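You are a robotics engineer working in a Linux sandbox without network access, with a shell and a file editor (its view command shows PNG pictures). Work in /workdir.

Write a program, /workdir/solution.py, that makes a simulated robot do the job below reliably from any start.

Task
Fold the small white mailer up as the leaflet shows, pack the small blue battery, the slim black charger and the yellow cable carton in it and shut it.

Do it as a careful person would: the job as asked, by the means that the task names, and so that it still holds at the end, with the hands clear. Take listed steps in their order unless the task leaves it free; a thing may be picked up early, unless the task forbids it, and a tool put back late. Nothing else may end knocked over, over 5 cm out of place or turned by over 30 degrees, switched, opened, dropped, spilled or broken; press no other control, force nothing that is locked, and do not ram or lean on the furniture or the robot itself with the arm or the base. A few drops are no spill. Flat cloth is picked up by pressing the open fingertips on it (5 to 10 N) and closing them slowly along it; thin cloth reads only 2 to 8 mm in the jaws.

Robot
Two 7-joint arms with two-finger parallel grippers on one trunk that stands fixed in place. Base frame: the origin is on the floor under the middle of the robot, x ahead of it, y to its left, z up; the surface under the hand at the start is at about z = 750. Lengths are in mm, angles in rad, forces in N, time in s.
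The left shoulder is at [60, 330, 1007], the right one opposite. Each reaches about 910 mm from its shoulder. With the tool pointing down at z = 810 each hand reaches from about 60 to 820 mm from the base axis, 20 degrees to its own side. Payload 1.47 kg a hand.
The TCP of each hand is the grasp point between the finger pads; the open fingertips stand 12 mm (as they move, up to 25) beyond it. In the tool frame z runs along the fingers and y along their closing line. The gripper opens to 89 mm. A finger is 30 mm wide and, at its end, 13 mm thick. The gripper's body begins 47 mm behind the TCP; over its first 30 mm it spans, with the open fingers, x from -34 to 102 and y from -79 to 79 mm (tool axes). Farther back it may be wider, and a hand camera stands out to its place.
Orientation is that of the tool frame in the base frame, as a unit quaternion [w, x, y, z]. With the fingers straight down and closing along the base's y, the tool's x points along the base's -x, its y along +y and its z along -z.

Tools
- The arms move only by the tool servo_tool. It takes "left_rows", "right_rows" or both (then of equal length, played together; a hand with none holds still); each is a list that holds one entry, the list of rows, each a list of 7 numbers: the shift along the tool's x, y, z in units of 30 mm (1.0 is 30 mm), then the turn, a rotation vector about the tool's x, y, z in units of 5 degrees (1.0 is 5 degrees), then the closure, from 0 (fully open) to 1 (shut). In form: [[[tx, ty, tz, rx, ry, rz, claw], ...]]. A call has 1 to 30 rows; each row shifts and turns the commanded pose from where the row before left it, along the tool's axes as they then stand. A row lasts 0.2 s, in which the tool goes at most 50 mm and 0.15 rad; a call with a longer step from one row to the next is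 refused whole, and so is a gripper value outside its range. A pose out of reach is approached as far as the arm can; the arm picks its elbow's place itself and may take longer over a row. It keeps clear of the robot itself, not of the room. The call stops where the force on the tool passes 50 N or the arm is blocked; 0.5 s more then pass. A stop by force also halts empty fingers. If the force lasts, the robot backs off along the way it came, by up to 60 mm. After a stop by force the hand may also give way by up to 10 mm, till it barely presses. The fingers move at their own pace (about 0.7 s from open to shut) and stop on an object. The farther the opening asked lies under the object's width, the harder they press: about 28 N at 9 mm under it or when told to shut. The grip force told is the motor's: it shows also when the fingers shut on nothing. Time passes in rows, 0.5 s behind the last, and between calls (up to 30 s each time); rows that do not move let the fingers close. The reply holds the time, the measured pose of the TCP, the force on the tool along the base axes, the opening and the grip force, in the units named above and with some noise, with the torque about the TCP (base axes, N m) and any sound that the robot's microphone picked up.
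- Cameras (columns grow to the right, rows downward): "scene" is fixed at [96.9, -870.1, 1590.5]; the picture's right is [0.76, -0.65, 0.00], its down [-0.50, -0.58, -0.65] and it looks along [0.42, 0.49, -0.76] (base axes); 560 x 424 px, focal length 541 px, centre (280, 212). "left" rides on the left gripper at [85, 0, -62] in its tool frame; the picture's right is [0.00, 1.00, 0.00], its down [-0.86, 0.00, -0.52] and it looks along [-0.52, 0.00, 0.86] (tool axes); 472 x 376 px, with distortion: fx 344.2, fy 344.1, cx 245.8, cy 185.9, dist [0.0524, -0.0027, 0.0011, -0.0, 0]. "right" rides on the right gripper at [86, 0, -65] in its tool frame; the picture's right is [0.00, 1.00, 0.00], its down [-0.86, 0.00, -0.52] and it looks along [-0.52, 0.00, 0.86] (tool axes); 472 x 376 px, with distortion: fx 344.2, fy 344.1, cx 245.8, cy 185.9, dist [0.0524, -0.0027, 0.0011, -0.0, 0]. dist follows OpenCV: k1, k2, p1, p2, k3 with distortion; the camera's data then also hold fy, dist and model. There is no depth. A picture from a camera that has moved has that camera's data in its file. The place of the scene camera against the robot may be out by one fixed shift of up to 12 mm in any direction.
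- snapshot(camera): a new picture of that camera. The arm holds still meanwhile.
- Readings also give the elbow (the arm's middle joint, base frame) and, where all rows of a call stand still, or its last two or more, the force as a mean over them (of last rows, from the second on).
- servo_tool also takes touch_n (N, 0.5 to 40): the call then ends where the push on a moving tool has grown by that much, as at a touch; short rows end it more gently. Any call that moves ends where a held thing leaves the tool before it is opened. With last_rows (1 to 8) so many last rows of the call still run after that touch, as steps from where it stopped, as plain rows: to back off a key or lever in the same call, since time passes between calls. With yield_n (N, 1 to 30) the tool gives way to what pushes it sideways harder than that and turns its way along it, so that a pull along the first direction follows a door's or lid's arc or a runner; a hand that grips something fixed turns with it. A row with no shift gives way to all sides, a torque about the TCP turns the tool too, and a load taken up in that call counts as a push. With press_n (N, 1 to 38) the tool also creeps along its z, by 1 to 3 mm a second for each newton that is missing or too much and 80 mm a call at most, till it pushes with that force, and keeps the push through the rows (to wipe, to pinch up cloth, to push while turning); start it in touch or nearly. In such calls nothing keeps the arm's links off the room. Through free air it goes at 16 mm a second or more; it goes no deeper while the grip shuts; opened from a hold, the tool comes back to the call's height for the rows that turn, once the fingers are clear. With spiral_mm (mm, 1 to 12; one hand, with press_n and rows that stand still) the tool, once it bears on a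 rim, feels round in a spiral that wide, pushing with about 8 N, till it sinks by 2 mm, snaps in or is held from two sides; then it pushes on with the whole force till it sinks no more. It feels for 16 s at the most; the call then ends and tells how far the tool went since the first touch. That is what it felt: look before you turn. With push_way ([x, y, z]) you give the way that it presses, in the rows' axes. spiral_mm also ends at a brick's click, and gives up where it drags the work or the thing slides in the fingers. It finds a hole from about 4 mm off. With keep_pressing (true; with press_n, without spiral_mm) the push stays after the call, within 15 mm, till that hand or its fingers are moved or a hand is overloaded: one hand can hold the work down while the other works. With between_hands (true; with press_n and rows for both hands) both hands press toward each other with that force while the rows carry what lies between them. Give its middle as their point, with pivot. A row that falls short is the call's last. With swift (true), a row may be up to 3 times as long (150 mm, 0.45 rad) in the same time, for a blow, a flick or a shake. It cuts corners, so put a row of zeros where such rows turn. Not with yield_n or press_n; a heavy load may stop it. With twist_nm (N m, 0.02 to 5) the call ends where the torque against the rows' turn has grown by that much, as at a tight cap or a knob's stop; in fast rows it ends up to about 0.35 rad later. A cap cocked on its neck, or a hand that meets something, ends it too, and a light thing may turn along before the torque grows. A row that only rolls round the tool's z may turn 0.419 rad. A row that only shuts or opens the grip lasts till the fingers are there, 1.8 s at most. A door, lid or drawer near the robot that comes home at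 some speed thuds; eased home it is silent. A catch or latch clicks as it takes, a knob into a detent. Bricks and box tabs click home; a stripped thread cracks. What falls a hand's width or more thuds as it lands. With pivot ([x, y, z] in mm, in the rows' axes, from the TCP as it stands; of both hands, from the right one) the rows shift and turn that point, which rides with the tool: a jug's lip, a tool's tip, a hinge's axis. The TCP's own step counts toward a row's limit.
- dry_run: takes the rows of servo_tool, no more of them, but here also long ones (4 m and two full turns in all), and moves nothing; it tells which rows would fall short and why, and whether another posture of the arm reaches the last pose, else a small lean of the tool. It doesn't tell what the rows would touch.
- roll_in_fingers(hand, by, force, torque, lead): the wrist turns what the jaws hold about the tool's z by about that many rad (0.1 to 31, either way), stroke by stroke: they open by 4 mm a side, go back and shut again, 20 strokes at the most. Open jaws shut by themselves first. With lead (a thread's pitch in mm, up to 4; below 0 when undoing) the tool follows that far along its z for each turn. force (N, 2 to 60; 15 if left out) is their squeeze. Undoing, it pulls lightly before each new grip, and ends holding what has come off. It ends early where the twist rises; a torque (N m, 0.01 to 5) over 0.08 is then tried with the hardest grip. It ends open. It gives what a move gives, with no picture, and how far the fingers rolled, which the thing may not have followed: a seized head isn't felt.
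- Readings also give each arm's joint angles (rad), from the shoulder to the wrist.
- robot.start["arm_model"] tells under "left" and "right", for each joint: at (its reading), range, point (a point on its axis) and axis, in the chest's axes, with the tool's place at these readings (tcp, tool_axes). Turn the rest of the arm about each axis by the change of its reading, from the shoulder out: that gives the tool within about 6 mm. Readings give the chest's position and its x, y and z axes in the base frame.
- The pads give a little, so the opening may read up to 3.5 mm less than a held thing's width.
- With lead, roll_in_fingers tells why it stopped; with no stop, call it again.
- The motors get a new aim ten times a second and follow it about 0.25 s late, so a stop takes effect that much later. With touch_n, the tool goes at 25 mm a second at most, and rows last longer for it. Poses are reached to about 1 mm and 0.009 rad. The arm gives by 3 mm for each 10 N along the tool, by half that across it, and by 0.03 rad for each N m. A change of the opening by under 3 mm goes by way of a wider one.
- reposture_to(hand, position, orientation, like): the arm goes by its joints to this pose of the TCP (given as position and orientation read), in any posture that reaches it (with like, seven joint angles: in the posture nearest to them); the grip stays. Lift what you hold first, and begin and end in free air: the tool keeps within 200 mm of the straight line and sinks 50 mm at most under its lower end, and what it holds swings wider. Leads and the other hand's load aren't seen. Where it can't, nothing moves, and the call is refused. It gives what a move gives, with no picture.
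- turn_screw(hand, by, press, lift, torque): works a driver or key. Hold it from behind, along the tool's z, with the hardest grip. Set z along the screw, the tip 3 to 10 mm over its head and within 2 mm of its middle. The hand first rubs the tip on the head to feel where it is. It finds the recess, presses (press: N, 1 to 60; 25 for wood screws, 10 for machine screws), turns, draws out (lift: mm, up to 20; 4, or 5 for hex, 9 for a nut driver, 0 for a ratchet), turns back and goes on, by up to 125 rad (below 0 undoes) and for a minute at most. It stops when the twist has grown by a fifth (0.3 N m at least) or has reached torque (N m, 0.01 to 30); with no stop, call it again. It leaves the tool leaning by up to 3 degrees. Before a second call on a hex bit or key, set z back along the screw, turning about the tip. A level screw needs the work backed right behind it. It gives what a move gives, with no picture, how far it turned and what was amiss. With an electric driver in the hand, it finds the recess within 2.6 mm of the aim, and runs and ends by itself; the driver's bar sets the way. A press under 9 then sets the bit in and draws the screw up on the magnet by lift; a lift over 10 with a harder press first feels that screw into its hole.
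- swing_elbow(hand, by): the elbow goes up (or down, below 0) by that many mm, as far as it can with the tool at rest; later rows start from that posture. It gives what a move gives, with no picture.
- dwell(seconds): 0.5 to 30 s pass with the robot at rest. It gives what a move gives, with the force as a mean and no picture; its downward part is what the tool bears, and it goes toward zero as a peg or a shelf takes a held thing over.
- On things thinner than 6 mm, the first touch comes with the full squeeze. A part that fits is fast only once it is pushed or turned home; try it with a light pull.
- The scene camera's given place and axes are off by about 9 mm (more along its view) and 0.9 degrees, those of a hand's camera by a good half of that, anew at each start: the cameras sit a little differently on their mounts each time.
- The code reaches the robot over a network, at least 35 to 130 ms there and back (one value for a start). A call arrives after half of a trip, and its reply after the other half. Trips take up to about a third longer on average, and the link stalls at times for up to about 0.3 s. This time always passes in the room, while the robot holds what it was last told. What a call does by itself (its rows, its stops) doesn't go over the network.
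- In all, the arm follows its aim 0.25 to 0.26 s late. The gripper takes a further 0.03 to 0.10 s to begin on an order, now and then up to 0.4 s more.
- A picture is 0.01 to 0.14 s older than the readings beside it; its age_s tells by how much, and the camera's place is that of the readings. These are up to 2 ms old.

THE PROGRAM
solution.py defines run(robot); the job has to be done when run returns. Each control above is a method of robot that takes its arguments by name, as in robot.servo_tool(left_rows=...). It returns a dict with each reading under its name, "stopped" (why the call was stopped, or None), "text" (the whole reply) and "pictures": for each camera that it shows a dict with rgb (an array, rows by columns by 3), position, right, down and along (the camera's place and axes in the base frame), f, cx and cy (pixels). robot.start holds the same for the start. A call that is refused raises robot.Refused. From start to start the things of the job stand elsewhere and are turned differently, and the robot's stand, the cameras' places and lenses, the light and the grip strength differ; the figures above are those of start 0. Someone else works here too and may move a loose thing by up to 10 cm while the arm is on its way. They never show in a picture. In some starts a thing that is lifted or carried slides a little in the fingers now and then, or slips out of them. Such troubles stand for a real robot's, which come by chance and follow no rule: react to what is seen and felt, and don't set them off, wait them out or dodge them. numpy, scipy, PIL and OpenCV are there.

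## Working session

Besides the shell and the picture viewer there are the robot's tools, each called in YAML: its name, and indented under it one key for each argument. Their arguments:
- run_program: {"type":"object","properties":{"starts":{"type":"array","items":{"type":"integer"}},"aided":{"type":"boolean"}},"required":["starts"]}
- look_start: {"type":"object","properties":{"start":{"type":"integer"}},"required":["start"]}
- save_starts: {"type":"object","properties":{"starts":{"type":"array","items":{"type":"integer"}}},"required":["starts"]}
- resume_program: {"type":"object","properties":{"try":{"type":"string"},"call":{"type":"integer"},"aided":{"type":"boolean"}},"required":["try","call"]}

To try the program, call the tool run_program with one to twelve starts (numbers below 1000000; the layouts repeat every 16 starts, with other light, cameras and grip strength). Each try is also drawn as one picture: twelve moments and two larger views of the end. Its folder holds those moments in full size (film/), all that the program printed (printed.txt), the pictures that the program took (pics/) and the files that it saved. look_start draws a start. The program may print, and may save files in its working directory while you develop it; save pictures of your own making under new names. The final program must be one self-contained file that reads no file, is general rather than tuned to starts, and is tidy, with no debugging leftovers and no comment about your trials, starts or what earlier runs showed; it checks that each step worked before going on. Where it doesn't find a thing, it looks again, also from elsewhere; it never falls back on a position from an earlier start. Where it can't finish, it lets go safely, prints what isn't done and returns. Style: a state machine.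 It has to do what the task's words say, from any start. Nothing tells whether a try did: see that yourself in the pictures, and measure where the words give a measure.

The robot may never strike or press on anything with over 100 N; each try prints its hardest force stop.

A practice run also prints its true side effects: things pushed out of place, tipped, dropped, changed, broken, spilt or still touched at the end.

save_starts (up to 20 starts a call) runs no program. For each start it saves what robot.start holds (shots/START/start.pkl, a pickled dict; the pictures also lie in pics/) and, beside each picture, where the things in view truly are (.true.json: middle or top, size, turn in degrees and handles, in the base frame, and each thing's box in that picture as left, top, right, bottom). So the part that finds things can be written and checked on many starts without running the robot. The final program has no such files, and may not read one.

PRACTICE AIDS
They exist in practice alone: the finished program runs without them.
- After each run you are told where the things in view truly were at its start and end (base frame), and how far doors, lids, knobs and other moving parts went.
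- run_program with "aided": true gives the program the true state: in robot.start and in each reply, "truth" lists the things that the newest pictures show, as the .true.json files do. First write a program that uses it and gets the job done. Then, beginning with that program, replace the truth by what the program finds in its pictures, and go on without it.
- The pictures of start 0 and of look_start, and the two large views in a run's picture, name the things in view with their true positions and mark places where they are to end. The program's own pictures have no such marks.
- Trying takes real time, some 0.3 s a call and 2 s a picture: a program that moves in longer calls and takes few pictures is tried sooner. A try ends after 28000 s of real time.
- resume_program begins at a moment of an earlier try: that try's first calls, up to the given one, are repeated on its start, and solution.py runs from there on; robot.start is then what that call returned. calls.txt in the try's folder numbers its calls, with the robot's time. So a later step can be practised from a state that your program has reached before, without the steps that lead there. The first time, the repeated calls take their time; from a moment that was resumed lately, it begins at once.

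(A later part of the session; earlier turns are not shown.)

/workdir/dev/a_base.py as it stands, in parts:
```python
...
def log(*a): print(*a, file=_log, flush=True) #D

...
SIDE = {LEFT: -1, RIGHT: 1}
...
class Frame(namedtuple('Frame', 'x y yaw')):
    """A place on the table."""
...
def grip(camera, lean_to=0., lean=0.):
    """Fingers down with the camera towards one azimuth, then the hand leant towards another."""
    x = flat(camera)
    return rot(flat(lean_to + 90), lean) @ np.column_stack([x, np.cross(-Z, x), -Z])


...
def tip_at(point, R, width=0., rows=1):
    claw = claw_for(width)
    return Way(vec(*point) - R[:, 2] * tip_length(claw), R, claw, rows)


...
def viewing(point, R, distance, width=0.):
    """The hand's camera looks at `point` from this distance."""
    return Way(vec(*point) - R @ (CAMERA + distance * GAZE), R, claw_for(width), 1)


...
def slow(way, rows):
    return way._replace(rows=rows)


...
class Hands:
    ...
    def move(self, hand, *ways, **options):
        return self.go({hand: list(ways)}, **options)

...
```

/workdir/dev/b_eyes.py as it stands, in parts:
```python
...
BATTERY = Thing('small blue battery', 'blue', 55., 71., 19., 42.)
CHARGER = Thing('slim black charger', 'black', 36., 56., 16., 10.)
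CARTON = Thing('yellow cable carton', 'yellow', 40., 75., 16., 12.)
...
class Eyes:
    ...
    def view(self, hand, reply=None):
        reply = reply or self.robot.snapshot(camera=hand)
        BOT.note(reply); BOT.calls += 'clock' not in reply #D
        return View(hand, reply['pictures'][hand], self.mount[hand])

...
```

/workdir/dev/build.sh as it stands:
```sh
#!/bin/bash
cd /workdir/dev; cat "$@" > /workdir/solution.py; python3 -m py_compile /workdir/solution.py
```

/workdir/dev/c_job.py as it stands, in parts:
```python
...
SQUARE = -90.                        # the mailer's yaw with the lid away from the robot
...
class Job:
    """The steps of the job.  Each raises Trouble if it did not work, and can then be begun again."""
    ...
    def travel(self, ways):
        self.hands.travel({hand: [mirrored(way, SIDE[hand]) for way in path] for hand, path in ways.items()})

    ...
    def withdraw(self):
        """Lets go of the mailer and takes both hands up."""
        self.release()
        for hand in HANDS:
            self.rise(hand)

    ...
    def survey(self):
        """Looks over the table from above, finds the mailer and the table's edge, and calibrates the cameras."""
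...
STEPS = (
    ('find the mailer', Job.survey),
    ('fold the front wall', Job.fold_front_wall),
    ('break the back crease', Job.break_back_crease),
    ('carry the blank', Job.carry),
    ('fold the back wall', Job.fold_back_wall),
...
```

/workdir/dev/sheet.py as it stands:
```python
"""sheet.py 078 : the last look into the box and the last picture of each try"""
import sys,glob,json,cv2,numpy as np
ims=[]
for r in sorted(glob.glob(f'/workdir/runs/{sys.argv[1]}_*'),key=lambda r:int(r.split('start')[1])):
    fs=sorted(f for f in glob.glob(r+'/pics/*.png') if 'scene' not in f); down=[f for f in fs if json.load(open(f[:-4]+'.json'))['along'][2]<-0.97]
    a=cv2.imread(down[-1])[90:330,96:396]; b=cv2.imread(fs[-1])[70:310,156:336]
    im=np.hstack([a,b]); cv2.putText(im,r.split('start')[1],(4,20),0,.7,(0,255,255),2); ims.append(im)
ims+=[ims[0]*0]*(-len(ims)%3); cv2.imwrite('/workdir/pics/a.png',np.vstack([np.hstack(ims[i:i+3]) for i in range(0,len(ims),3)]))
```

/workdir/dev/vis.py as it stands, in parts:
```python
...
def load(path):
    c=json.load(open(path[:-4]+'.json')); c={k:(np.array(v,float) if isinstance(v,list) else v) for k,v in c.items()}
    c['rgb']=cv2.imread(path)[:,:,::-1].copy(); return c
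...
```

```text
truly, at the start (base frame, mm): small white mailer middle [480.0, -29.0, 751.0], turned -63.0 degrees; small blue battery middle [563.0, 220.0, 759.0], turned 41.0 degrees; small white mailer inside top [484.0, -27.0, 753.0], turned -63.0 degrees; slim black charger middle [561.0, -391.0, 758.0], turned 63.0 degrees; yellow cable carton middle [655.0, -299.0, 758.0], turned 7.0 degrees; small white mailer left back ear middle [505.0, 104.0, 751.0], turned to 0.0 degrees (shut 90.0, open 0.0); small white mailer left outer wall middle [426.0, 78.0, 751.0], turned to -0.0 degrees (shut 90.0, open 0.0); small white mailer left wall top middle [411.0, 109.0, 751.0], turned to -0.0 degrees (shut 90.0, open 0.0); small white mailer left inner wall middle [396.0, 140.0, 751.0], turned to -0.0 degrees (shut 90.0, open 0.0); small white mailer left lid wing middle [582.0, 134.0, 751.0], turned to 0.0 degrees (shut 90.0, open 0.0); small white mailer back wall middle [555.0, 8.0, 751.0], turned to -0.0 degrees (shut 90.0, open 0.0); small white mailer left front ear middle [359.0, 30.0, 751.0], turned to -0.0 degrees (shut 90.0, open 0.0); small white mailer lid middle [627.0, 45.0, 751.0], turned to -0.0 degrees (shut 90.0, open 0.0); small white mailer front wall middle [406.0, -66.0, 751.0], turned to 0.0 degrees (shut 90.0, open 0.0); small white mailer tuck flap middle [697.0, 79.0, 751.0], turned to -0.0 degrees (shut 90.0, open 0.0); small white mailer right back ear middle [601.0, -89.0, 751.0], turned to 0.0 degrees (shut 90.0, open 0.0)
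truly, at the end (base frame, mm): small white mailer left wall top middle [379.0, 37.0, 815.0], turned to 88.1 degrees (shut 90.0, open 0.0); small white mailer left outer wall middle [379.0, 40.0, 783.0], turned to 89.5 degrees (shut 90.0, open 0.0); small white mailer left lid wing middle [382.0, 29.0, 789.0], turned to 89.7 degrees (shut 90.0, open 0.0); small white mailer left inner wall middle [379.0, 33.0, 784.0], turned to 91.2 degrees (shut 90.0, open 0.0); small white mailer left front ear middle [347.0, 37.0, 784.0], turned to 89.4 degrees (shut 90.0, open 0.0); small white mailer right wall top middle [378.0, -134.0, 815.0], turned to 89.0 degrees (shut 90.0, open 0.0); small white mailer lid middle [381.0, -48.0, 812.0], turned to 93.0 degrees (shut 90.0, open 0.0); small white mailer right outer wall middle [378.0, -137.0, 783.0], turned to 89.5 degrees (shut 90.0, open 0.0); small white mailer right lid wing middle [381.0, -125.0, 789.0], turned to 90.1 degrees (shut 90.0, open 0.0); small white mailer right front ear middle [346.0, -133.0, 784.0], turned to 89.4 degrees (shut 90.0, open 0.0); small white mailer right inner wall middle [378.0, -130.0, 784.0], turned to 90.3 degrees (shut 90.0, open 0.0); small white mailer back wall middle [430.0, -49.0, 783.0], turned to 89.7 degrees (shut 90.0, open 0.0); small white mailer tuck flap middle [331.0, -48.0, 782.0], turned to 86.3 degrees (shut 90.0, open 0.0); small white mailer front wall middle [324.0, -48.0, 782.0], turned to 83.6 degrees (shut 90.0, open 0.0); mailer leaflet middle [595.0, -655.0, 883.0], turned -90.0 degrees
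truly, parts that move: small white mailer left back ear turns from 90 (shut) to 0 (open) degrees: 0 at the start, -51.3 to 172 on the way, 89.4 at the end; small white mailer left outer wall turns from 90 (shut) to 0 (open) degrees: -0 at the start, -0 to 90.6 on the way, 89.5 at the end; small white mailer left wall top turns from 90 (shut) to 0 (open) degrees: -0 at the start, -0 to 97.3 on the way, 88.1 at the end; small white mailer left inner wall turns from 90 (shut) to 0 (open) degrees: -0 at the start, -0 to 108.6 on the way, 91.2 at the end; small white mailer left lid wing turns from 90 (shut) to 0 (open) degrees: 0 at the start, 0 to 172 on the way, 89.7 at the end; small white mailer back wall turns from 90 (shut) to 0 (open) degrees: -0 at the start, -0 to 155.8 on the way, 89.7 at the end; small white mailer left front ear turns from 90 (shut) to 0 (open) degrees: -0 at the start, -0 to 172 on the way, 89.4 at the end; small white mailer lid turns from 90 (shut) to 0 (open) degrees: -0 at the start, -6 to 93 on the way, 93 at the end
The mailer is folded, packed and shut.

start 207: the program ran to its end; ended at 809 s after 413 calls; force stops 1, the hardest at 50 N; side effects: none; picture: runs/087_start207/film.png
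truly, at the start (base frame, mm): small white mailer middle [478.0, 22.0, 751.0], turned -81.0 degrees; small blue battery middle [532.0, 260.0, 759.0], turned 156.0 degrees; small white mailer inside top [482.0, 23.0, 753.0], turned -81.0 degrees; slim black charger middle [591.0, -328.0, 758.0], turned 149.0 degrees; yellow cable carton middle [651.0, -177.0, 758.0], turned -46.0 degrees; small white mailer left inner wall middle [449.0, 209.0, 752.0], turned to 0.0 degrees (shut 90.0, open 0.0); small white mailer left wall top middle [454.0, 175.0, 752.0], turned to 0.0 degrees (shut 90.0, open 0.0); small white mailer left outer wall middle [459.0, 141.0, 752.0], turned to 0.0 degrees (shut 90.0, open 0.0); small white mailer left back ear middle [542.0, 141.0, 751.0], turned to 0.0 degrees (shut 90.0, open 0.0); small white mailer right inner wall middle [506.0, -164.0, 752.0], turned to 0.0 degrees (shut 90.0, open 0.0); small white mailer right front ear middle [413.0, -97.0, 751.0], turned to 0.0 degrees (shut 90.0, open 0.0); small white mailer right wall top middle [501.0, -131.0, 752.0], turned to 0.0 degrees (shut 90.0, open 0.0); red switch of the socket block middle [430.0, 405.0, 778.0], turned to -12.0 degrees (shut -12.0, open 12.0); small white mailer right outer wall middle [496.0, -96.0, 752.0], turned to 0.0 degrees (shut 90.0, open 0.0); small white mailer left front ear middle [381.0, 116.0, 751.0], turned to 0.0 degrees (shut 90.0, open 0.0); small white mailer left lid wing middle [625.0, 146.0, 751.0], turned to 0.0 degrees (shut 90.0, open 0.0)
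truly, at the end (base frame, mm): small white mailer left wall top middle [375.0, 84.0, 815.0], turned to 87.8 degrees (shut 90.0, open 0.0); small white mailer left outer wall middle [375.0, 87.0, 783.0], turned to 89.5 degrees (shut 90.0, open 0.0); small white mailer left lid wing middle [379.0, 76.0, 789.0], turned to 89.6 degrees (shut 90.0, open 0.0); small white mailer left inner wall middle [375.0, 80.0, 784.0], turned to 91.5 degrees (shut 90.0, open 0.0); small white mailer left front ear middle [343.0, 84.0, 784.0], turned to 89.4 degrees (shut 90.0, open 0.0); small white mailer right wall top middle [374.0, -87.0, 814.0], turned to 91.6 degrees (shut 90.0, open 0.0); small white mailer lid middle [377.0, -2.0, 812.0], turned to 93.5 degrees (shut 90.0, open 0.0); small white mailer right outer wall middle [374.0, -90.0, 783.0], turned to 89.5 degrees (shut 90.0, open 0.0); small white mailer right lid wing middle [378.0, -79.0, 789.0], turned to 90.1 degrees (shut 90.0, open 0.0); small white mailer right inner wall middle [374.0, -83.0, 784.0], turned to 87.7 degrees (shut 90.0, open 0.0); small white mailer right front ear middle [342.0, -86.0, 784.0], turned to 89.5 degrees (shut 90.0, open 0.0); small white mailer back wall middle [427.0, -2.0, 783.0], turned to 89.1 degrees (shut 90.0, open 0.0); small white mailer tuck flap middle [327.0, -1.0, 782.0], turned to 85.7 degrees (shut 90.0, open 0.0); small white mailer front wall middle [320.0, -1.0, 783.0], turned to 84.1 degrees (shut 90.0, open 0.0)
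truly, parts that move: small white mailer left inner wall turns from 90 (shut) to 0 (open) degrees: 0 at the start, -0.6 to 109.2 on the way, 91.5 at the end; small white mailer left wall top turns from 90 (shut) to 0 (open) degrees: 0 at the start, -0.9 to 98.5 on the way, 87.8 at the end; small white mailer left outer wall turns from 90 (shut) to 0 (open) degrees: 0 at the start, -1.1 to 90.4 on the way, 89.5 at the end; small white mailer left back ear turns from 90 (shut) to 0 (open) degrees: 0 at the start, -49.1 to 172 on the way, 89.4 at the end; small white mailer right inner wall turns from 90 (shut) to 0 (open) degrees: 0 at the start, -0.1 to 109 on the way, 87.7 at the end; small white mailer right front ear turns from 90 (shut) to 0 (open) degrees: 0 at the start, -39.8 to 172 on the way, 89.5 at the end; small white mailer right wall top turns from 90 (shut) to 0 (open) degrees: 0 at the start, -1.2 to 96.4 on the way, 91.6 at the end; red switch of the socket block turns from -12 (shut) to 12 (open) degrees: -12 at the start, -12 to -12 on the way, -12 at the end
Trouble in "break the back crease": the arm stopped (stopped in row 6 (left hand): the force on the tool passed its limit at 50 N (the readings are from after the stop); the commanded pose is now the measured one)
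Trouble in "fold the left side": the side wall was not in the fingers
The mailer is folded, packed and shut.
```

```bash
cd /workdir; python3 dev/sheet.py 087; a=$(grep -n "def take_blank" dev/c_job.py | cut -d: -f1); b=$(grep -n "def swing_in" dev/c_job.py | cut -d: -f1); sed -n "$a,${b}p" dev/c_job.py | grep -v '#D$'
```

```text
    def take_blank(self, plan):
        stance = Stance(plan.side, 50, 7, plan.pinch, 0, 0)
        if not self.held:
            self.over_blank(plan, ON_BACK_WALL, (20, -10, 10), plan.pinch)
            self.look(plan.worker)
            self.pinch(plan.worker, stance)

    def break_back_crease(self):
        """Lifts the floor while the back wall is held down, so that the lid will stand off the table."""
        hands, plan = self.hands, self.plan()
        worker, holder = plan.worker, OTHER[plan.worker]
        self.take_blank(plan)
        hands.move(holder, mirrored(holding(ON_BACK_WALL, plan.azimuth, 25), plan.side))
        self.land(holder, mirrored(holding(ON_BACK_WALL, plan.azimuth, CARD), plan.side), 25)
        way = hands.aim(worker)
        arc = {angle: moved(way, 0, 2 * CREASE * (1 - cosd(angle)), 2 * CREASE * sind(angle)) for angle in range(55)}
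        hands.move(worker, *(arc[angle] for angle in (5, 11, 17, 23, 29, 35, 42, 48, 54, 54)))
        self.check_hold()
        hands.move(worker, *(arc[angle] for angle in (45, 36, 28, 20)))
        hands.go({holder: [hands.aim(holder, 20 * Z, rows=3),
                           hands.in_reach(holder, drawn_back(hands.aim(holder, 60 * Z), 100))],
                  worker: [slow(arc[20], 3), slow(arc[0], 2)]})
        self.angles['back'] = 19.

    def carry(self):
        """Carries the blank by its front wall to where both hands reach all of it."""
        hands = self.hands
        if not self.held:
            self.take_blank(self.plan())
        worker, path = self.held.hand, self.carry_path()
        aside = mirrored(tip_at((260, 30, 230), grip(10)), SIDE[OTHER[worker]])
        hands.travel({OTHER[worker]: [hands.risen(OTHER[worker], 200), self.within(self.home, aside)]})
        way = hands.aim(worker)
        hands.move(worker, slow(self.aloft(way), 4))
        for place in path[1:]:
            hands.frame = place
            hands.move(worker, self.aloft(way), step=25, turn=0.08)
            self.check_hold()
        hands.move(worker, slow(way, 5))
        self.release()
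        self.angles['tipped'] = 15.

    def fold_back_wall(self):
        """The left hand lifts the lid by its end and folds the back wall over while the right holds the blank down."""
        hands = self.hands
        hold = holding((170, 0), 0, CARD)

        def at(angle, radius, back=0.):
            def wall(radius):
                return vec(-10, CREASE + back, CARD / 2) + rot(X, angle) @ vec(0, radius, -CARD / 2)
            R = rot(X, np.interp(angle, (22, 70), (12, 0))) @ grip(90, 0, 15)
            return corner(wall(radius) if angle > 90 else wall(217) - (217 - radius) * Z, R, -Y)

        self.travel({RIGHT: self.by_way_of_side(RIGHT, drawn_back(hold, 150)),
                     LEFT: self.by_way_of_side(LEFT, viewing((0, 40, 10), grip(10, 0, 0), 340))})
        self.look(LEFT)
        if norm(hands.frame.origin - self.home.origin) > 35 or abs(wrap(hands.frame.yaw - SQUARE)) > 12:
            raise Trouble('the blank is not at the work place', back_to='carry the blank')
        hands.move(RIGHT, moved(hold, 0, 0, 25))
        self.land(RIGHT, hold, 28)
        self.angles['tipped'] = 0.
        if self.look(LEFT)[1] > 12:
            raise Trouble('the blank has been moved')
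        if self.angles['back'] < 11:
            raise Trouble('the lid lies on the table', back_to='break the back crease')
        start = self.angles['back'] + 3
        first = at(start, 190, 22)
        self.travel({LEFT: [moved(first, 0, 0, 120)]})
        self.own(LEFT, first)
        up = [at(angle, 190) for angle in np.linspace(start, 118, 17)]
        down = [at(*point) for point in ((124, 175), (128, 150), (131, 125), (132, 100), (132, 78), (132, 55))]
        self.own(LEFT, *up)
        self.own(LEFT, *down)
        for angle in (143, 150, 156, 161, 165, 168, 171, 174, 177):
            self.own(LEFT, slow(at(angle, 56), 3))
            _, v, z = hands.tip(LEFT)
            if hands.force(LEFT)[2] > 27 or heading((CREASE - v + TIP[0], z - 5)) < 24:
                break
        pressed = hands.force(LEFT)[2]
        self.own(LEFT, slow(down[-1], 2), *down[-2::-1], up[-1])
        self.own(LEFT, *(at(angle, 190) for angle in (108, 98, 88, 78, 70)), at(70, 245),
                 tip_at((100, 70, 250), grip(110)))
        hands.move(RIGHT, hands.unloaded(RIGHT, 3 * Z, rows=4), drawn_back(hands.unloaded(RIGHT, 20 * Z), 100))
        if pressed < 8 and not hands.mock:
            raise Trouble('the back wall was not under the fingers')
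        self.angles.update({'back': 86., 'left back ear': -15., 'right back ear': -15.})
        self.home = self.home._replace(x=max(self.home.x, 380.))   # hands that work from the side need more room

    # ------------------------------------------------------------ ears, wings and sides

    def swing_in(self, hand, at, start=0):
```

View /workdir/pics/a.png

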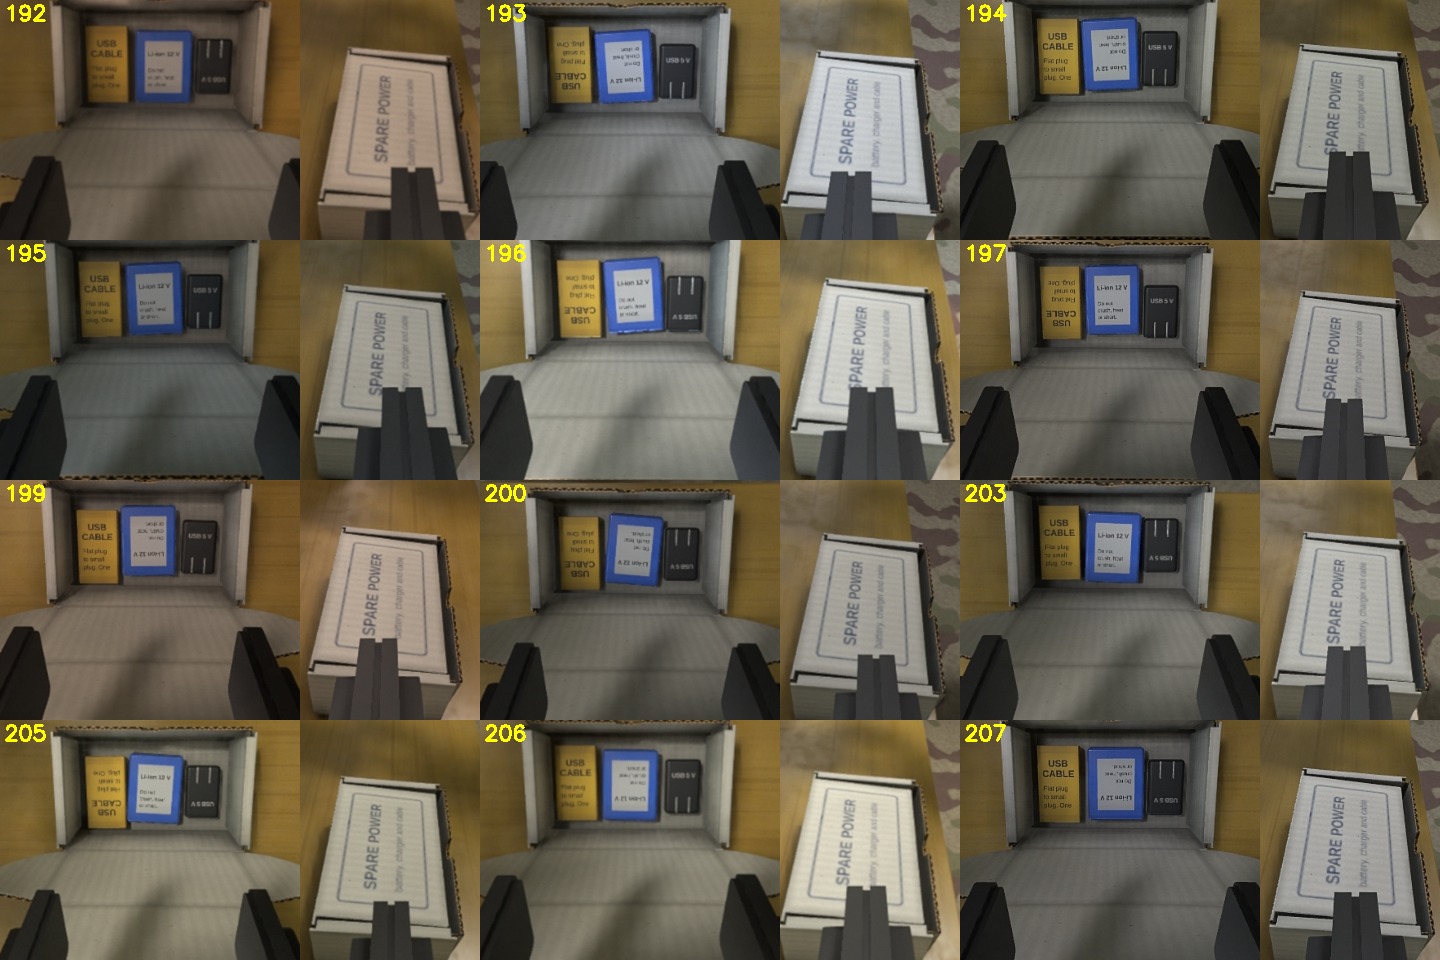

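```bash
cd /workdir && for s in 194 207; do echo "## $s"; awk '{d=$2-p; p=$2; printf "%s:%s%.1f ", $1, substr($4,1,2)=="se"?"":toupper(substr($4,1,2)), d}' runs/087_start$s/calls.txt | cut -d' ' -f$([ $s = 194 ] && echo 45-112 || echo 25-75); echo; done; grep -h "TROUBLE the arm stopped" runs/0[678]*/log.txt | cut -c1-120 | sort | uniq -c | sort -rn | head; grep -h -B3 "TROUBLE the arm stopped.*force" runs/07*/log.txt | cut -c1-170 | head -30
```

```text
## 194
45:1.7 46:1.4 47:0.9 48:2.6 49:1.3 50:2.0 51:3.2 52:1.4 53:0.9 54:1.0 55:1.5 56:2.6 57:1.0 58:1.1 59:RE1.5 60:RE4.3 61:1.4 62:2.3 63:SN0.1 64:2.1 65:0.9 66:1.8 67:1.4 68:0.9 69:SN0.0 70:4.1 71:1.5 72:1.0 73:1.4 74:1.7 75:1.4 76:1.0 77:RE1.4 78:1.9 79:2.5 80:RE2.4 81:1.4 82:SN0.0 83:2.7 84:0.7 85:1.9 86:1.2 87:0.9 88:SN0.1 89:3.4 90:1.3 91:4.0 92:1.8 93:1.1 94:1.2 95:1.2 96:1.1 97:1.1 98:1.2 99:1.2 100:2.3 101:2.9 102:1.9 103:1.7 104:RE4.1 105:RE1.4 106:RE1.5 107:3.3 108:RE1.5 109:RE1.5 110:SN0.1 111:3.1 112:1.6

## 207
25:1.1 26:1.2 27:1.1 28:1.2 29:1.0 30:1.3 31:3.4 32:1.2 33:1.1 34:1.2 35:1.1 36:2.7 37:2.0 38:3.4 39:3.7 40:SN0.1 41:1.8 42:1.6 43:2.6 44:1.8 45:1.5 46:1.7 47:1.6 48:1.0 49:2.5 50:1.4 51:1.7 52:2.3 53:1.6 54:1.4 55:1.3 56:1.6 57:3.3 58:1.1 59:SN0.1 60:1.8 61:1.6 62:2.5 63:1.4 64:0.7 65:1.9 66:1.5 67:1.0 68:2.7 69:1.3 70:2.0 71:3.8 72:1.3 73:1.2 74:1.1 75:1.6

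      4 TROUBLE the arm stopped (stopped in row 6 (right hand): the force on the tool passed its limit at 50 N (the readings are
      4 TROUBLE the arm stopped (stopped in row 1 (left hand): the arm was blocked (forearm on something outside); the commanded
      4 TROUBLE the arm stopped (out of reach)
      2 TROUBLE the arm stopped (stopped (left hand): the held thing left the tool; the commanded pose is now the measured one)
      1 TROUBLE the arm stopped (stopped in row 7 (left hand): the arm was blocked (forearm on something outside); the commanded
      1 TROUBLE the arm stopped (stopped in row 6 (right hand): the force on the tool passed its limit at 66 N (the readings are
      1 TROUBLE the arm stopped (stopped in row 6 (right hand): the force on the tool passed its limit at 52 N (the readings are
      1 TROUBLE the arm stopped (stopped in row 4 (left hand): the arm was blocked; the commanded pose is now the measured one)
      1 TROUBLE the arm stopped (stopped in row 2 (right hand): the force on the tool passed its limit at 50 N (the readings are
      1 TROUBLE the arm stopped (stopped in row 2 (left hand): the force on the tool passed its limit at 50 N (the readings are 
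   [87] look share 0.91 moved (-0.2 -0.5 0.0) at [348.0, 21.0, 270.0] {'front': 79, 'back': 18, 'lid': -1, 'tipped': 0} err (-0.1 0.9 0.5)
[89] behind t=198 l(10 291 54)F(0 -1 0) r(157 0 8)F(-1 -1 31) bw=18 fw=78 rfe=-17 M(0 -1 2) y-1 t0
   ODD 90 ['stopped in row 2 (right hand): the force on the tool passed its limit at 50 N (the readings are from after the stop); the commanded pose is now the me'] 
TROUBLE the arm stopped (stopped in row 2 (right hand): the force on the tool passed its limit at 50 N (the readings are from after the stop); the commanded pose is now t
--
[29] beside t=418 l(-49 -52 8)F(-1 -1 14)w2.7 r(114 -24 68)F(-0 -1 -0)w80.5 fw=86 lbe=89 lfe=89 liw=92 low=90 lwt=87 rbe=92 rfe=94 riw=8 row=63 rwt=59 M(1 0 2) y-0 t0
[30] caught t=420 l(-49 -52 8)F(-1 -0 12)w2.7 r(71 -25 72)F(1 -1 -0)w80.5 fw=86 lbe=89 lfe=89 liw=92 low=90 lwt=87 rbe=92 rfe=94 riw=7 row=86 rwt=52 M(1 0 2) y-0 t0
   ODD 31 ['stopped in row 6 (right hand): the force on the tool passed its limit at 50 N (the readings are from after the stop); the commanded pose is now the me'] 
TROUBLE the arm stopped (stopped in row 6 (right hand): the force on the tool passed its limit at 50 N (the readings are from after the stop); the commanded pose is now t
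--
[58] opened t=480 l(-52 -54 6)F(-1 3 9)w3.3 r(69 -19 68)F(2 -0 3)w53.6 fw=85 lfe=89 liw=92 low=90 lwt=87 rbe=89 rfe=97 riw=7 row=66 rwt=98 M(-3 -1 1) y1 t0
[59] over t=482 l(-52 -53 6)F(-4 5 9)w3.3 r(62 -12 52)F(-2 -7 20)w51.1 fw=87 lfe=89 liw=93 low=90 lwt=87 rbe=127 rfe=118 riw=68 row=83 rwt=47 M(-3 -1 1) y1 t0 tabr(30.4 4
   ODD 60 ['stopped in row 6 (right hand): the force on the tool passed its limit at 52 N (the readings are from after the stop); the commanded pose is now the me'] 
TROUBLE the arm stopped (stopped in row 6 (right hand): the force on the tool passed its limit at 52 N (the readings are from after the stop); the commanded pose is now t
```

```bash
cd /workdir && cat > dev/x4.py <<'E'

DROP = {CHARGER: (10, 20, 60), CARTON: None, BATTERY: None}
UPTO = 'shut the lid'
def run(robot):
    job = Job(robot); hands = job.hands
    for h in HANDS: job.eyes.view(h)
    job.edge = 280; hands.frame = Frame(374, 4, SQUARE); job.home = Frame(380, 4, SQUARE)
    job.angles = {'front': 86., 'back': 86., 'lid': 1., **{f'{h} {n}': 90. for h in HANDS for n in ('outer', 'top', 'inner', 'front ear', 'back ear')}}
    job.withdraw(); job.survey(); job.handled = CHARGER
    put = job.put
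    def bad_put(hand, thing, u, push):
        drop = DROP.get(thing); DROP[thing] = None
        if drop:
            way = viewing((0, 35, 10), grip(270, 90, 20), 360)._replace(claw=1.)
            log('look pose', np.round(way.p))
            if drop != 'look': way = tip_at((drop[0], drop[1], 245), grip(270 - drop[2] * SIDE[hand], 270, 10))
            hands.travel({hand: [way]}); hands.move(hand, slow(way._replace(claw=0.2), 4)); hands.move(hand, slow(way, 4))
        put(hand, thing, u, push)
    job.put = bad_put
    for name, step, *a in STEPS[9:]:
        log('==', name)
        for _ in range(4):
            try:
                if job.lost: job.survey()
                step(job, *a); break
            except (Trouble, robot.Refused) as trouble:
                print('TROUBLE', name, trouble); log('TROUBLE', trouble); job.loose = {}; job.withdraw()
        else: return
        if name == UPTO: break
    print('DONE')
E
sed -i "s/^DROP = .*/DROP = {CHARGER: 'look', CARTON: 'look', BATTERY: 'look'}/" dev/x4.py; dev/build.sh a_base.py b_eyes.py c_job.py x4.py
cat > dev/lg.sh <<'E'
#!/bin/bash
grep -E "^==|TROUBLE|packed|down |saw|look pose|tilted|dragged|^grasp" /workdir/runs/$1/log.txt | awk '!/saw/ || $(NF-7)>0.55 || 1' | sed -E 's/ (bw|fw|lbe|lfe|liw|low|lwt|rbe|rfe|riw|row|rwt)=-?[0-9]+//g; s/small |slim |cable //' | grep -vE "saw .* 0\.([0-4][0-9]|5[0-4]) " | cut -c1-110
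E
chmod +x dev/lg.sh
```

```text
(no output)
```

resume_program:
  try: "084_start191"
  call: 274
  aided: true

```text
start 191: the program ran to its end; ended at 1005 s after 244 calls; force stops 0; side effects: spares charger was dropped, not set down; spares cable was dropped, not set down; spares pack was dropped, not set down; picture: runs/088_start191/film.png
truly, at the start (base frame, mm): small white mailer middle [478.0, 22.0, 751.0], turned -81.0 degrees; small blue battery middle [532.0, 260.0, 759.0], turned 156.0 degrees; small white mailer inside top [482.0, 23.0, 753.0], turned -81.0 degrees; slim black charger middle [591.0, -328.0, 758.0], turned 149.0 degrees; yellow cable carton middle [651.0, -177.0, 758.0], turned -46.0 degrees; small white mailer left front ear middle [381.0, 116.0, 751.0], turned to 0.0 degrees (shut 90.0, open 0.0); small white mailer left outer wall middle [459.0, 141.0, 752.0], turned to 0.0 degrees (shut 90.0, open 0.0); small white mailer front wall middle [396.0, 10.0, 751.0], turned to 0.0 degrees (shut 90.0, open 0.0); small white mailer left wall top middle [454.0, 175.0, 752.0], turned to 0.0 degrees (shut 90.0, open 0.0); mailer leaflet middle [595.0, -617.0, 883.0], turned -91.0 degrees; small white mailer left inner wall middle [449.0, 209.0, 752.0], turned to 0.0 degrees (shut 90.0, open 0.0); small white mailer left back ear middle [542.0, 141.0, 751.0], turned to 0.0 degrees (shut 90.0, open 0.0); small white mailer back wall middle [560.0, 35.0, 751.0], turned to -0.0 degrees (shut 90.0, open 0.0); small white mailer right front ear middle [413.0, -97.0, 751.0], turned to 0.0 degrees (shut 90.0, open 0.0); small white mailer right outer wall middle [496.0, -96.0, 752.0], turned to 0.0 degrees (shut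 90.0, open 0.0); small white mailer left lid wing middle [625.0, 146.0, 751.0], turned to 0.0 degrees (shut 90.0, open 0.0)
truly, at the end (base frame, mm): small white mailer left wall top middle [379.0, 90.0, 815.0], turned to 87.4 degrees (shut 90.0, open 0.0); small white mailer left outer wall middle [380.0, 94.0, 783.0], turned to 89.5 degrees (shut 90.0, open 0.0); small white mailer left lid wing middle [383.0, 82.0, 789.0], turned to 90.1 degrees (shut 90.0, open 0.0); small white mailer left inner wall middle [379.0, 87.0, 784.0], turned to 92.0 degrees (shut 90.0, open 0.0); small white mailer left front ear middle [347.0, 91.0, 784.0], turned to 89.4 degrees (shut 90.0, open 0.0); small white mailer right wall top middle [374.0, -80.0, 815.0], turned to 89.5 degrees (shut 90.0, open 0.0); small white mailer lid middle [379.0, 5.0, 812.0], turned to 93.4 degrees (shut 90.0, open 0.0); small white mailer right outer wall middle [374.0, -83.0, 783.0], turned to 89.5 degrees (shut 90.0, open 0.0); small white mailer right lid wing middle [378.0, -72.0, 789.0], turned to 90.2 degrees (shut 90.0, open 0.0); small white mailer right front ear middle [342.0, -79.0, 784.0], turned to 89.5 degrees (shut 90.0, open 0.0); small white mailer right inner wall middle [374.0, -76.0, 784.0], turned to 89.9 degrees (shut 90.0, open 0.0); small white mailer back wall middle [429.0, 4.0, 783.0], turned to 89.2 degrees (shut 90.0, open 0.0); small white mailer tuck flap middle [329.0, 7.0, 782.0], turned to 85.8 degrees (shut 90.0, open 0.0); small white mailer front wall middle [322.0, 7.0, 782.0], turned to 83.5 degrees (shut 90.0, open 0.0)
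truly, parts that move: small white mailer left front ear turns from 90 (shut) to 0 (open) degrees: 0 at the start, 0 to 89.4 on the way, 89.4 at the end; small white mailer left outer wall turns from 90 (shut) to 0 (open) degrees: 0 at the start, 0 to 89.5 on the way, 89.5 at the end; small white mailer front wall turns from 90 (shut) to 0 (open) degrees: 0 at the start, 0 to 85.2 on the way, 83.5 at the end; small white mailer left wall top turns from 90 (shut) to 0 (open) degrees: 0 at the start, 0 to 90.5 on the way, 87.4 at the end; small white mailer left inner wall turns from 90 (shut) to 0 (open) degrees: 0 at the start, 0 to 92 on the way, 92 at the end; small white mailer left back ear turns from 90 (shut) to 0 (open) degrees: 0 at the start, 0 to 89.5 on the way, 89.4 at the end; small white mailer back wall turns from 90 (shut) to 0 (open) degrees: -0 at the start, -0 to 91.2 on the way, 89.2 at the end; small white mailer right front ear turns from 90 (shut) to 0 (open) degrees: 0 at the start, 0 to 89.5 on the way, 89.5 at the end
TROUBLE pack the charger the slim black charger is not in the fingers
TROUBLE pack the cable carton the yellow cable carton is not in the fingers
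TROUBLE pack the battery the small blue battery is not in the fingers
DONE
```

```bash
cd /workdir && dev/lg.sh 088_start191 | grep -v "saw blue\|saw yellow.* 0.[89]" | head -50; python3 - <<'E'
import glob,json,cv2,numpy as np
fs=[f for f in sorted(glob.glob('/workdir/runs/088_start191/pics/*.png')) if json.load(open(f[:-4]+'.json'))['along'][2]<-0.97 and abs(json.load(open(f[:-4]+'.json'))['position'][1])<40]
ims=[cv2.imread(f)[60:330,76:416] for f in fs][-8:]; ims+=[ims[0]*0]*(-len(ims)%4); cv2.imwrite('/workdir/pics/a.png',np.vstack([np.hstack(ims[i:i+4]) for i in range(0,len(ims),4)]))
E
```

```text
== pack the charger
   [20] saw black charger 0.75 [623.0, -256.0, 57.0] err 3 -2 88
   [20] saw black charger 0.80 [621.0, -255.0, 58.0] err 1 -1 90
   [23] saw black charger 0.78 [621.0, -252.0, 57.0] err 1 2 88
[29] dragged t=615 r(190 152 60)F(1 2 10) M(-0 0 1) y-1 t0
grasp black charger 31 -33
   [32] saw black charger 0.79 [521.0, -175.0, 57.0] err -1 3 88
[36] tilted t=630 r(203 131 44)F(1 0 -1)w16.1 M(-0 0 1) y-1 t0
   [46] saw black charger 0.88 [511.0, -196.0, 147.0] err 0 1 -1
grasp black charger 7 -123
   [51] saw black charger 0.85 [511.0, -198.0, 148.0] err 0 -1 0
look pose [ -0.  23. 277.]
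TROUBLE the black charger is not in the fingers
   [85] saw black charger 0.91 [377.0, 1.0, 92.0] err 1 1 -0
packed [1. 1. 2.]
== pack the carton
[94] dragged t=741 r(175 246 20)F(1 4 8) M(0 -2 1) y-1 t0
grasp yellow carton 21 43
look pose [ -0.  23. 277.]
TROUBLE the yellow carton is not in the fingers
packed [ -8.  13. -10.]
== pack the battery
grasp blue battery 105 67
look pose [ -0.  23. 277.]
TROUBLE the blue battery is not in the fingers
packed [  2.  25. -86.]
== fold the left wing
== fold the right wing
== fold the flap
== shut the lid
```

View /workdir/pics/a.png

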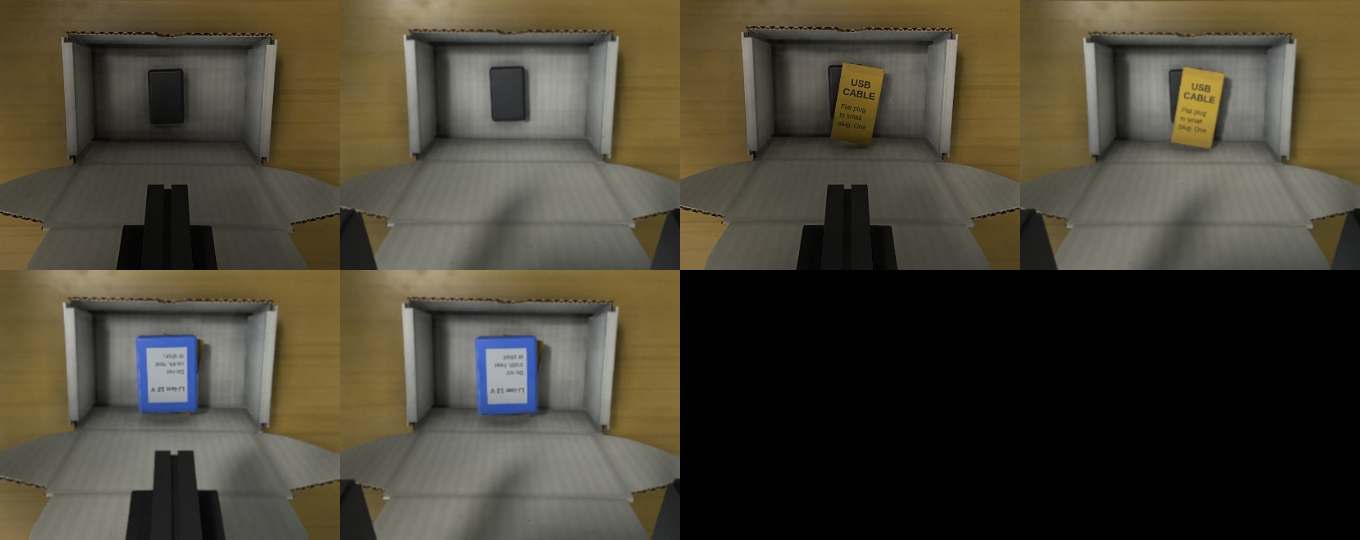

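```bash
cd /workdir && sed -i "s/^DROP = .*/DROP = {CHARGER: (76, 0, 0), CARTON: (30, 62, 20), BATTERY: (-95, 5, 0)}/" dev/x4.py; dev/build.sh a_base.py b_eyes.py c_job.py x4.py
cat > dev/inb.py <<'E'
import glob,json,cv2,numpy as np,sys
fs=[f for f in sorted(glob.glob(f'/workdir/runs/{sys.argv[1]}/pics/*.png')) if 'scene' not in f and json.load(open(f[:-4]+'.json'))['along'][2]<-0.97 and abs(json.load(open(f[:-4]+'.json'))['right'][1])>0.99 and json.load(open(f[:-4]+'.json'))['position'][0]<400]
ims=[cv2.putText(cv2.imread(f)[60:330,76:416].copy(),f.split('/')[-1][:3],(4,20),0,.6,(0,255,255),2) for f in fs][-12:]; ims+=[ims[0]*0]*(-len(ims)%4); cv2.imwrite('/workdir/pics/a.png',np.vstack([np.hstack(ims[i:i+4]) for i in range(0,len(ims),4)]))
E
```

```text
(no output)
```

resume_program:
  try: "084_start191"
  call: 274
  aided: true

```text
start 191: the program ran to its end; ended at 1135 s after 300 calls; force stops 0; side effects: spares charger was dropped, not set down; spares cable was dropped, not set down; picture: runs/089_start191/film.png
truly, at the start (base frame, mm): small white mailer middle [478.0, 22.0, 751.0], turned -81.0 degrees; small blue battery middle [532.0, 260.0, 759.0], turned 156.0 degrees; small white mailer inside top [482.0, 23.0, 753.0], turned -81.0 degrees; slim black charger middle [591.0, -328.0, 758.0], turned 149.0 degrees; yellow cable carton middle [651.0, -177.0, 758.0], turned -46.0 degrees; small white mailer left front ear middle [381.0, 116.0, 751.0], turned to 0.0 degrees (shut 90.0, open 0.0); small white mailer left outer wall middle [459.0, 141.0, 752.0], turned to 0.0 degrees (shut 90.0, open 0.0); small white mailer front wall middle [396.0, 10.0, 751.0], turned to 0.0 degrees (shut 90.0, open 0.0); small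 white mailer left wall top middle [454.0, 175.0, 752.0], turned to 0.0 degrees (shut 90.0, open 0.0); mailer leaflet middle [595.0, -617.0, 883.0], turned -91.0 degrees; small white mailer left inner wall middle [449.0, 209.0, 752.0], turned to 0.0 degrees (shut 90.0, open 0.0); small white mailer left back ear middle [542.0, 141.0, 751.0], turned to 0.0 degrees (shut 90.0, open 0.0); small white mailer back wall middle [560.0, 35.0, 751.0], turned to -0.0 degrees (shut 90.0, open 0.0); small white mailer right front ear middle [413.0, -97.0, 751.0], turned to 0.0 degrees (shut 90.0, open 0.0); small white mailer right outer wall middle [496.0, -96.0, 752.0], turned to 0.0 degrees (shut 90.0, open 0.0); small white mailer left lid wing middle [625.0, 146.0, 751.0], turned to 0.0 degrees (shut 90.0, open 0.0)
truly, at the end (base frame, mm): small white mailer middle [381.0, 4.0, 751.0], turned -89.0 degrees; small blue battery middle [389.0, 3.0, 778.0], turned 93.0 degrees; small white mailer inside top [385.0, 4.0, 753.0], turned -89.0 degrees; slim black charger middle [369.0, 4.0, 761.0], turned 88.0 degrees; yellow cable carton middle [372.0, -37.0, 761.0], turned 87.0 degrees; small white mailer left wall top middle [379.0, 89.0, 815.0], turned to 87.5 degrees (shut 90.0, open 0.0); small white mailer right wall top middle [383.0, -81.0, 815.0], turned to 88.8 degrees (shut 90.0, open 0.0); small white mailer left lid wing middle [377.0, 81.0, 799.0], turned to 89.8 degrees (shut 90.0, open 0.0); small white mailer left front ear middle [347.0, 88.0, 784.0], turned to 89.4 degrees (shut 90.0, open 0.0); small white mailer right lid wing middle [381.0, -73.0, 799.0], turned to 89.9 degrees (shut 90.0, open 0.0); small white mailer left outer wall middle [379.0,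 93.0, 783.0], turned to 89.6 degrees (shut 90.0, open 0.0); small white mailer lid middle [382.0, 4.0, 821.0], turned to 80.8 degrees (shut 90.0, open 0.0); small white mailer right outer wall middle [383.0, -84.0, 783.0], turned to 89.6 degrees (shut 90.0, open 0.0); small white mailer right front ear middle [351.0, -82.0, 784.0], turned to 89.5 degrees (shut 90.0, open 0.0); small white mailer left back ear middle [407.0, 90.0, 781.0], turned to 89.5 degrees (shut 90.0, open 0.0); small white mailer right inner wall middle [383.0, -77.0, 784.0], turned to 90.5 degrees (shut 90.0, open 0.0)
truly, parts that move: small white mailer left front ear turns from 90 (shut) to 0 (open) degrees: 0 at the start, 0 to 89.4 on the way, 89.4 at the end; small white mailer left outer wall turns from 90 (shut) to 0 (open) degrees: 0 at the start, 0 to 89.6 on the way, 89.6 at the end; small white mailer front wall turns from 90 (shut) to 0 (open) degrees: 0 at the start, 0 to 85.2 on the way, 83.5 at the end; small white mailer left wall top turns from 90 (shut) to 0 (open) degrees: 0 at the start, 0 to 90.6 on the way, 87.5 at the end; small white mailer left inner wall turns from 90 (shut) to 0 (open) degrees: 0 at the start, 0 to 91.8 on the way, 91.8 at the end; small white mailer left back ear turns from 90 (shut) to 0 (open) degrees: 0 at the start, 0 to 89.5 on the way, 89.5 at the end; small white mailer back wall turns from 90 (shut) to 0 (open) degrees: -0 at the start, -0 to 91.2 on the way, 91.2 at the end; small white mailer right front ear turns from 90 (shut) to 0 (open) degrees: 0 at the start, 0 to 91.1 on the way, 89.5 at the end
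TROUBLE pack the charger the slim black charger is not in the fingers
TROUBLE pack the cable carton the yellow cable carton is not in the fingers
TROUBLE pack the battery the small blue battery is not in the fingers
TROUBLE shut the lid the lid does not go down
TROUBLE shut the lid the flap is not in the fingers
TROUBLE shut the lid the flap is not in the fingers
TROUBLE shut the lid the flap is not in the fingers
```

```bash
cd /workdir && cp dev/final_v4.py solution.py && wc -l solution.py && ls runs | tail -5 && dev/lg.sh 089_start191 | tail -60
```

```text
1793 solution.py
087_start205
087_start206
087_start207
088_start191
089_start191
   [20] saw blue battery 0.86 [535.0, 261.0, 158.0] err 1 1 0
   [20] saw yellow carton 0.92 [651.0, -178.0, 134.0] err 0 -1 -0
   [23] saw black charger 0.75 [621.0, -253.0, 45.0] err 1 1 76
[29] dragged t=612 r(189 149 60)F(2 2 7) M(-0 0 1) y-1 t0
grasp black charger 13 -45
   [32] saw black charger 0.73 [523.0, -174.0, 51.0] err 1 1 82
[36] tilted t=625 r(200 131 44)F(-0 -0 -0)w16.0 M(-0 0 1) y-1 t0
   [46] saw blue battery 0.86 [535.0, 261.0, 158.0] err 1 1 0
   [46] saw black charger 0.89 [510.0, -189.0, 140.0] err 0 0 -2
   [46] saw yellow carton 0.92 [653.0, -178.0, 134.0] err 2 -1 -0
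grasp black charger 12 -131
   [51] saw black charger 0.85 [511.0, -188.0, 140.0] err 1 1 -2
look pose [ -0.  23. 277.]
TROUBLE the black charger is not in the fingers
   [66] saw blue battery 0.86 [535.0, 261.0, 158.0] err 1 1 0
   [66] saw yellow carton 0.92 [652.0, -179.0, 134.0] err 1 -2 -0
   [70] saw blue battery 0.84 [536.0, 260.0, 158.0] err 2 0 0
   [70] saw yellow carton 0.92 [653.0, -177.0, 134.0] err 2 0 -0
   [74] saw blue battery 0.84 [536.0, 262.0, 156.0] err 2 2 -1
   [74] saw yellow carton 0.94 [652.0, -179.0, 135.0] err 1 -2 1
   [78] saw blue battery 0.83 [537.0, 261.0, 158.0] err 3 1 0
   [82] saw blue battery 0.82 [536.0, 261.0, 156.0] err 2 1 -1
   [82] saw yellow carton 0.94 [653.0, -178.0, 135.0] err 2 -2 1
   [85] saw black charger 0.78 [367.0, -6.0, 93.0] err 2 1 3
packed [ 7. -9.  3.]
== pack the carton
   [90] saw yellow carton 0.93 [652.0, -175.0, 135.0] err 1 2 1
[96] dragged t=747 r(178 240 24)F(0 4 8) M(-1 -1 1) y-1 t0
grasp yellow carton 23 45
   [99] saw yellow carton 0.95 [605.0, -168.0, 134.0] err -2 -1 -0
look pose [ -0.  23. 277.]
TROUBLE the yellow carton is not in the fingers
   [114] saw blue battery 0.86 [535.0, 261.0, 158.0] err 1 1 0
   [118] saw blue battery 0.85 [536.0, 260.0, 156.0] err 2 0 -1
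   [122] saw blue battery 0.84 [535.0, 261.0, 156.0] err 1 1 -1
   [126] saw blue battery 0.83 [537.0, 262.0, 158.0] err 3 2 0
   [130] saw blue battery 0.81 [535.0, 261.0, 156.0] err 1 1 -1
   [133] saw yellow carton 0.92 [364.0, -33.0, 88.0] err 2 1 2
packed [ 35. -12.  -1.]
== pack the battery
grasp blue battery 106 67
   [138] saw blue battery 0.87 [535.0, 261.0, 158.0] err 1 1 0
look pose [ -0.  23. 277.]
TROUBLE the blue battery is not in the fingers
   [165] saw blue battery 0.75 [370.0, 129.0, 138.0] err 2 -1 0
   [170] saw blue battery 0.81 [369.0, 128.0, 140.0] err 1 -2 2
[176] dragged t=896 l(-163 -24 25)F(3 0 10) M(0 -1 1) y-1 t0
grasp blue battery 17 -131
   [181] saw blue battery 0.87 [344.0, 170.0, 140.0] err -0 0 2
[189] down t=922 l(2 4 43)F(1 -1 -1)w54.9 M(0 -1 1) y-1 t0
   [192] saw blue battery 0.79 [381.0, -12.0, 87.0] err 4 -0 -2
packed [ 2.  6. -3.]
== fold the left wing
== fold the right wing
== fold the flap
== shut the lid
TROUBLE the lid does not go down
TROUBLE the flap is not in the fingers
TROUBLE the flap is not in the fingers
TROUBLE the flap is not in the fingers
```

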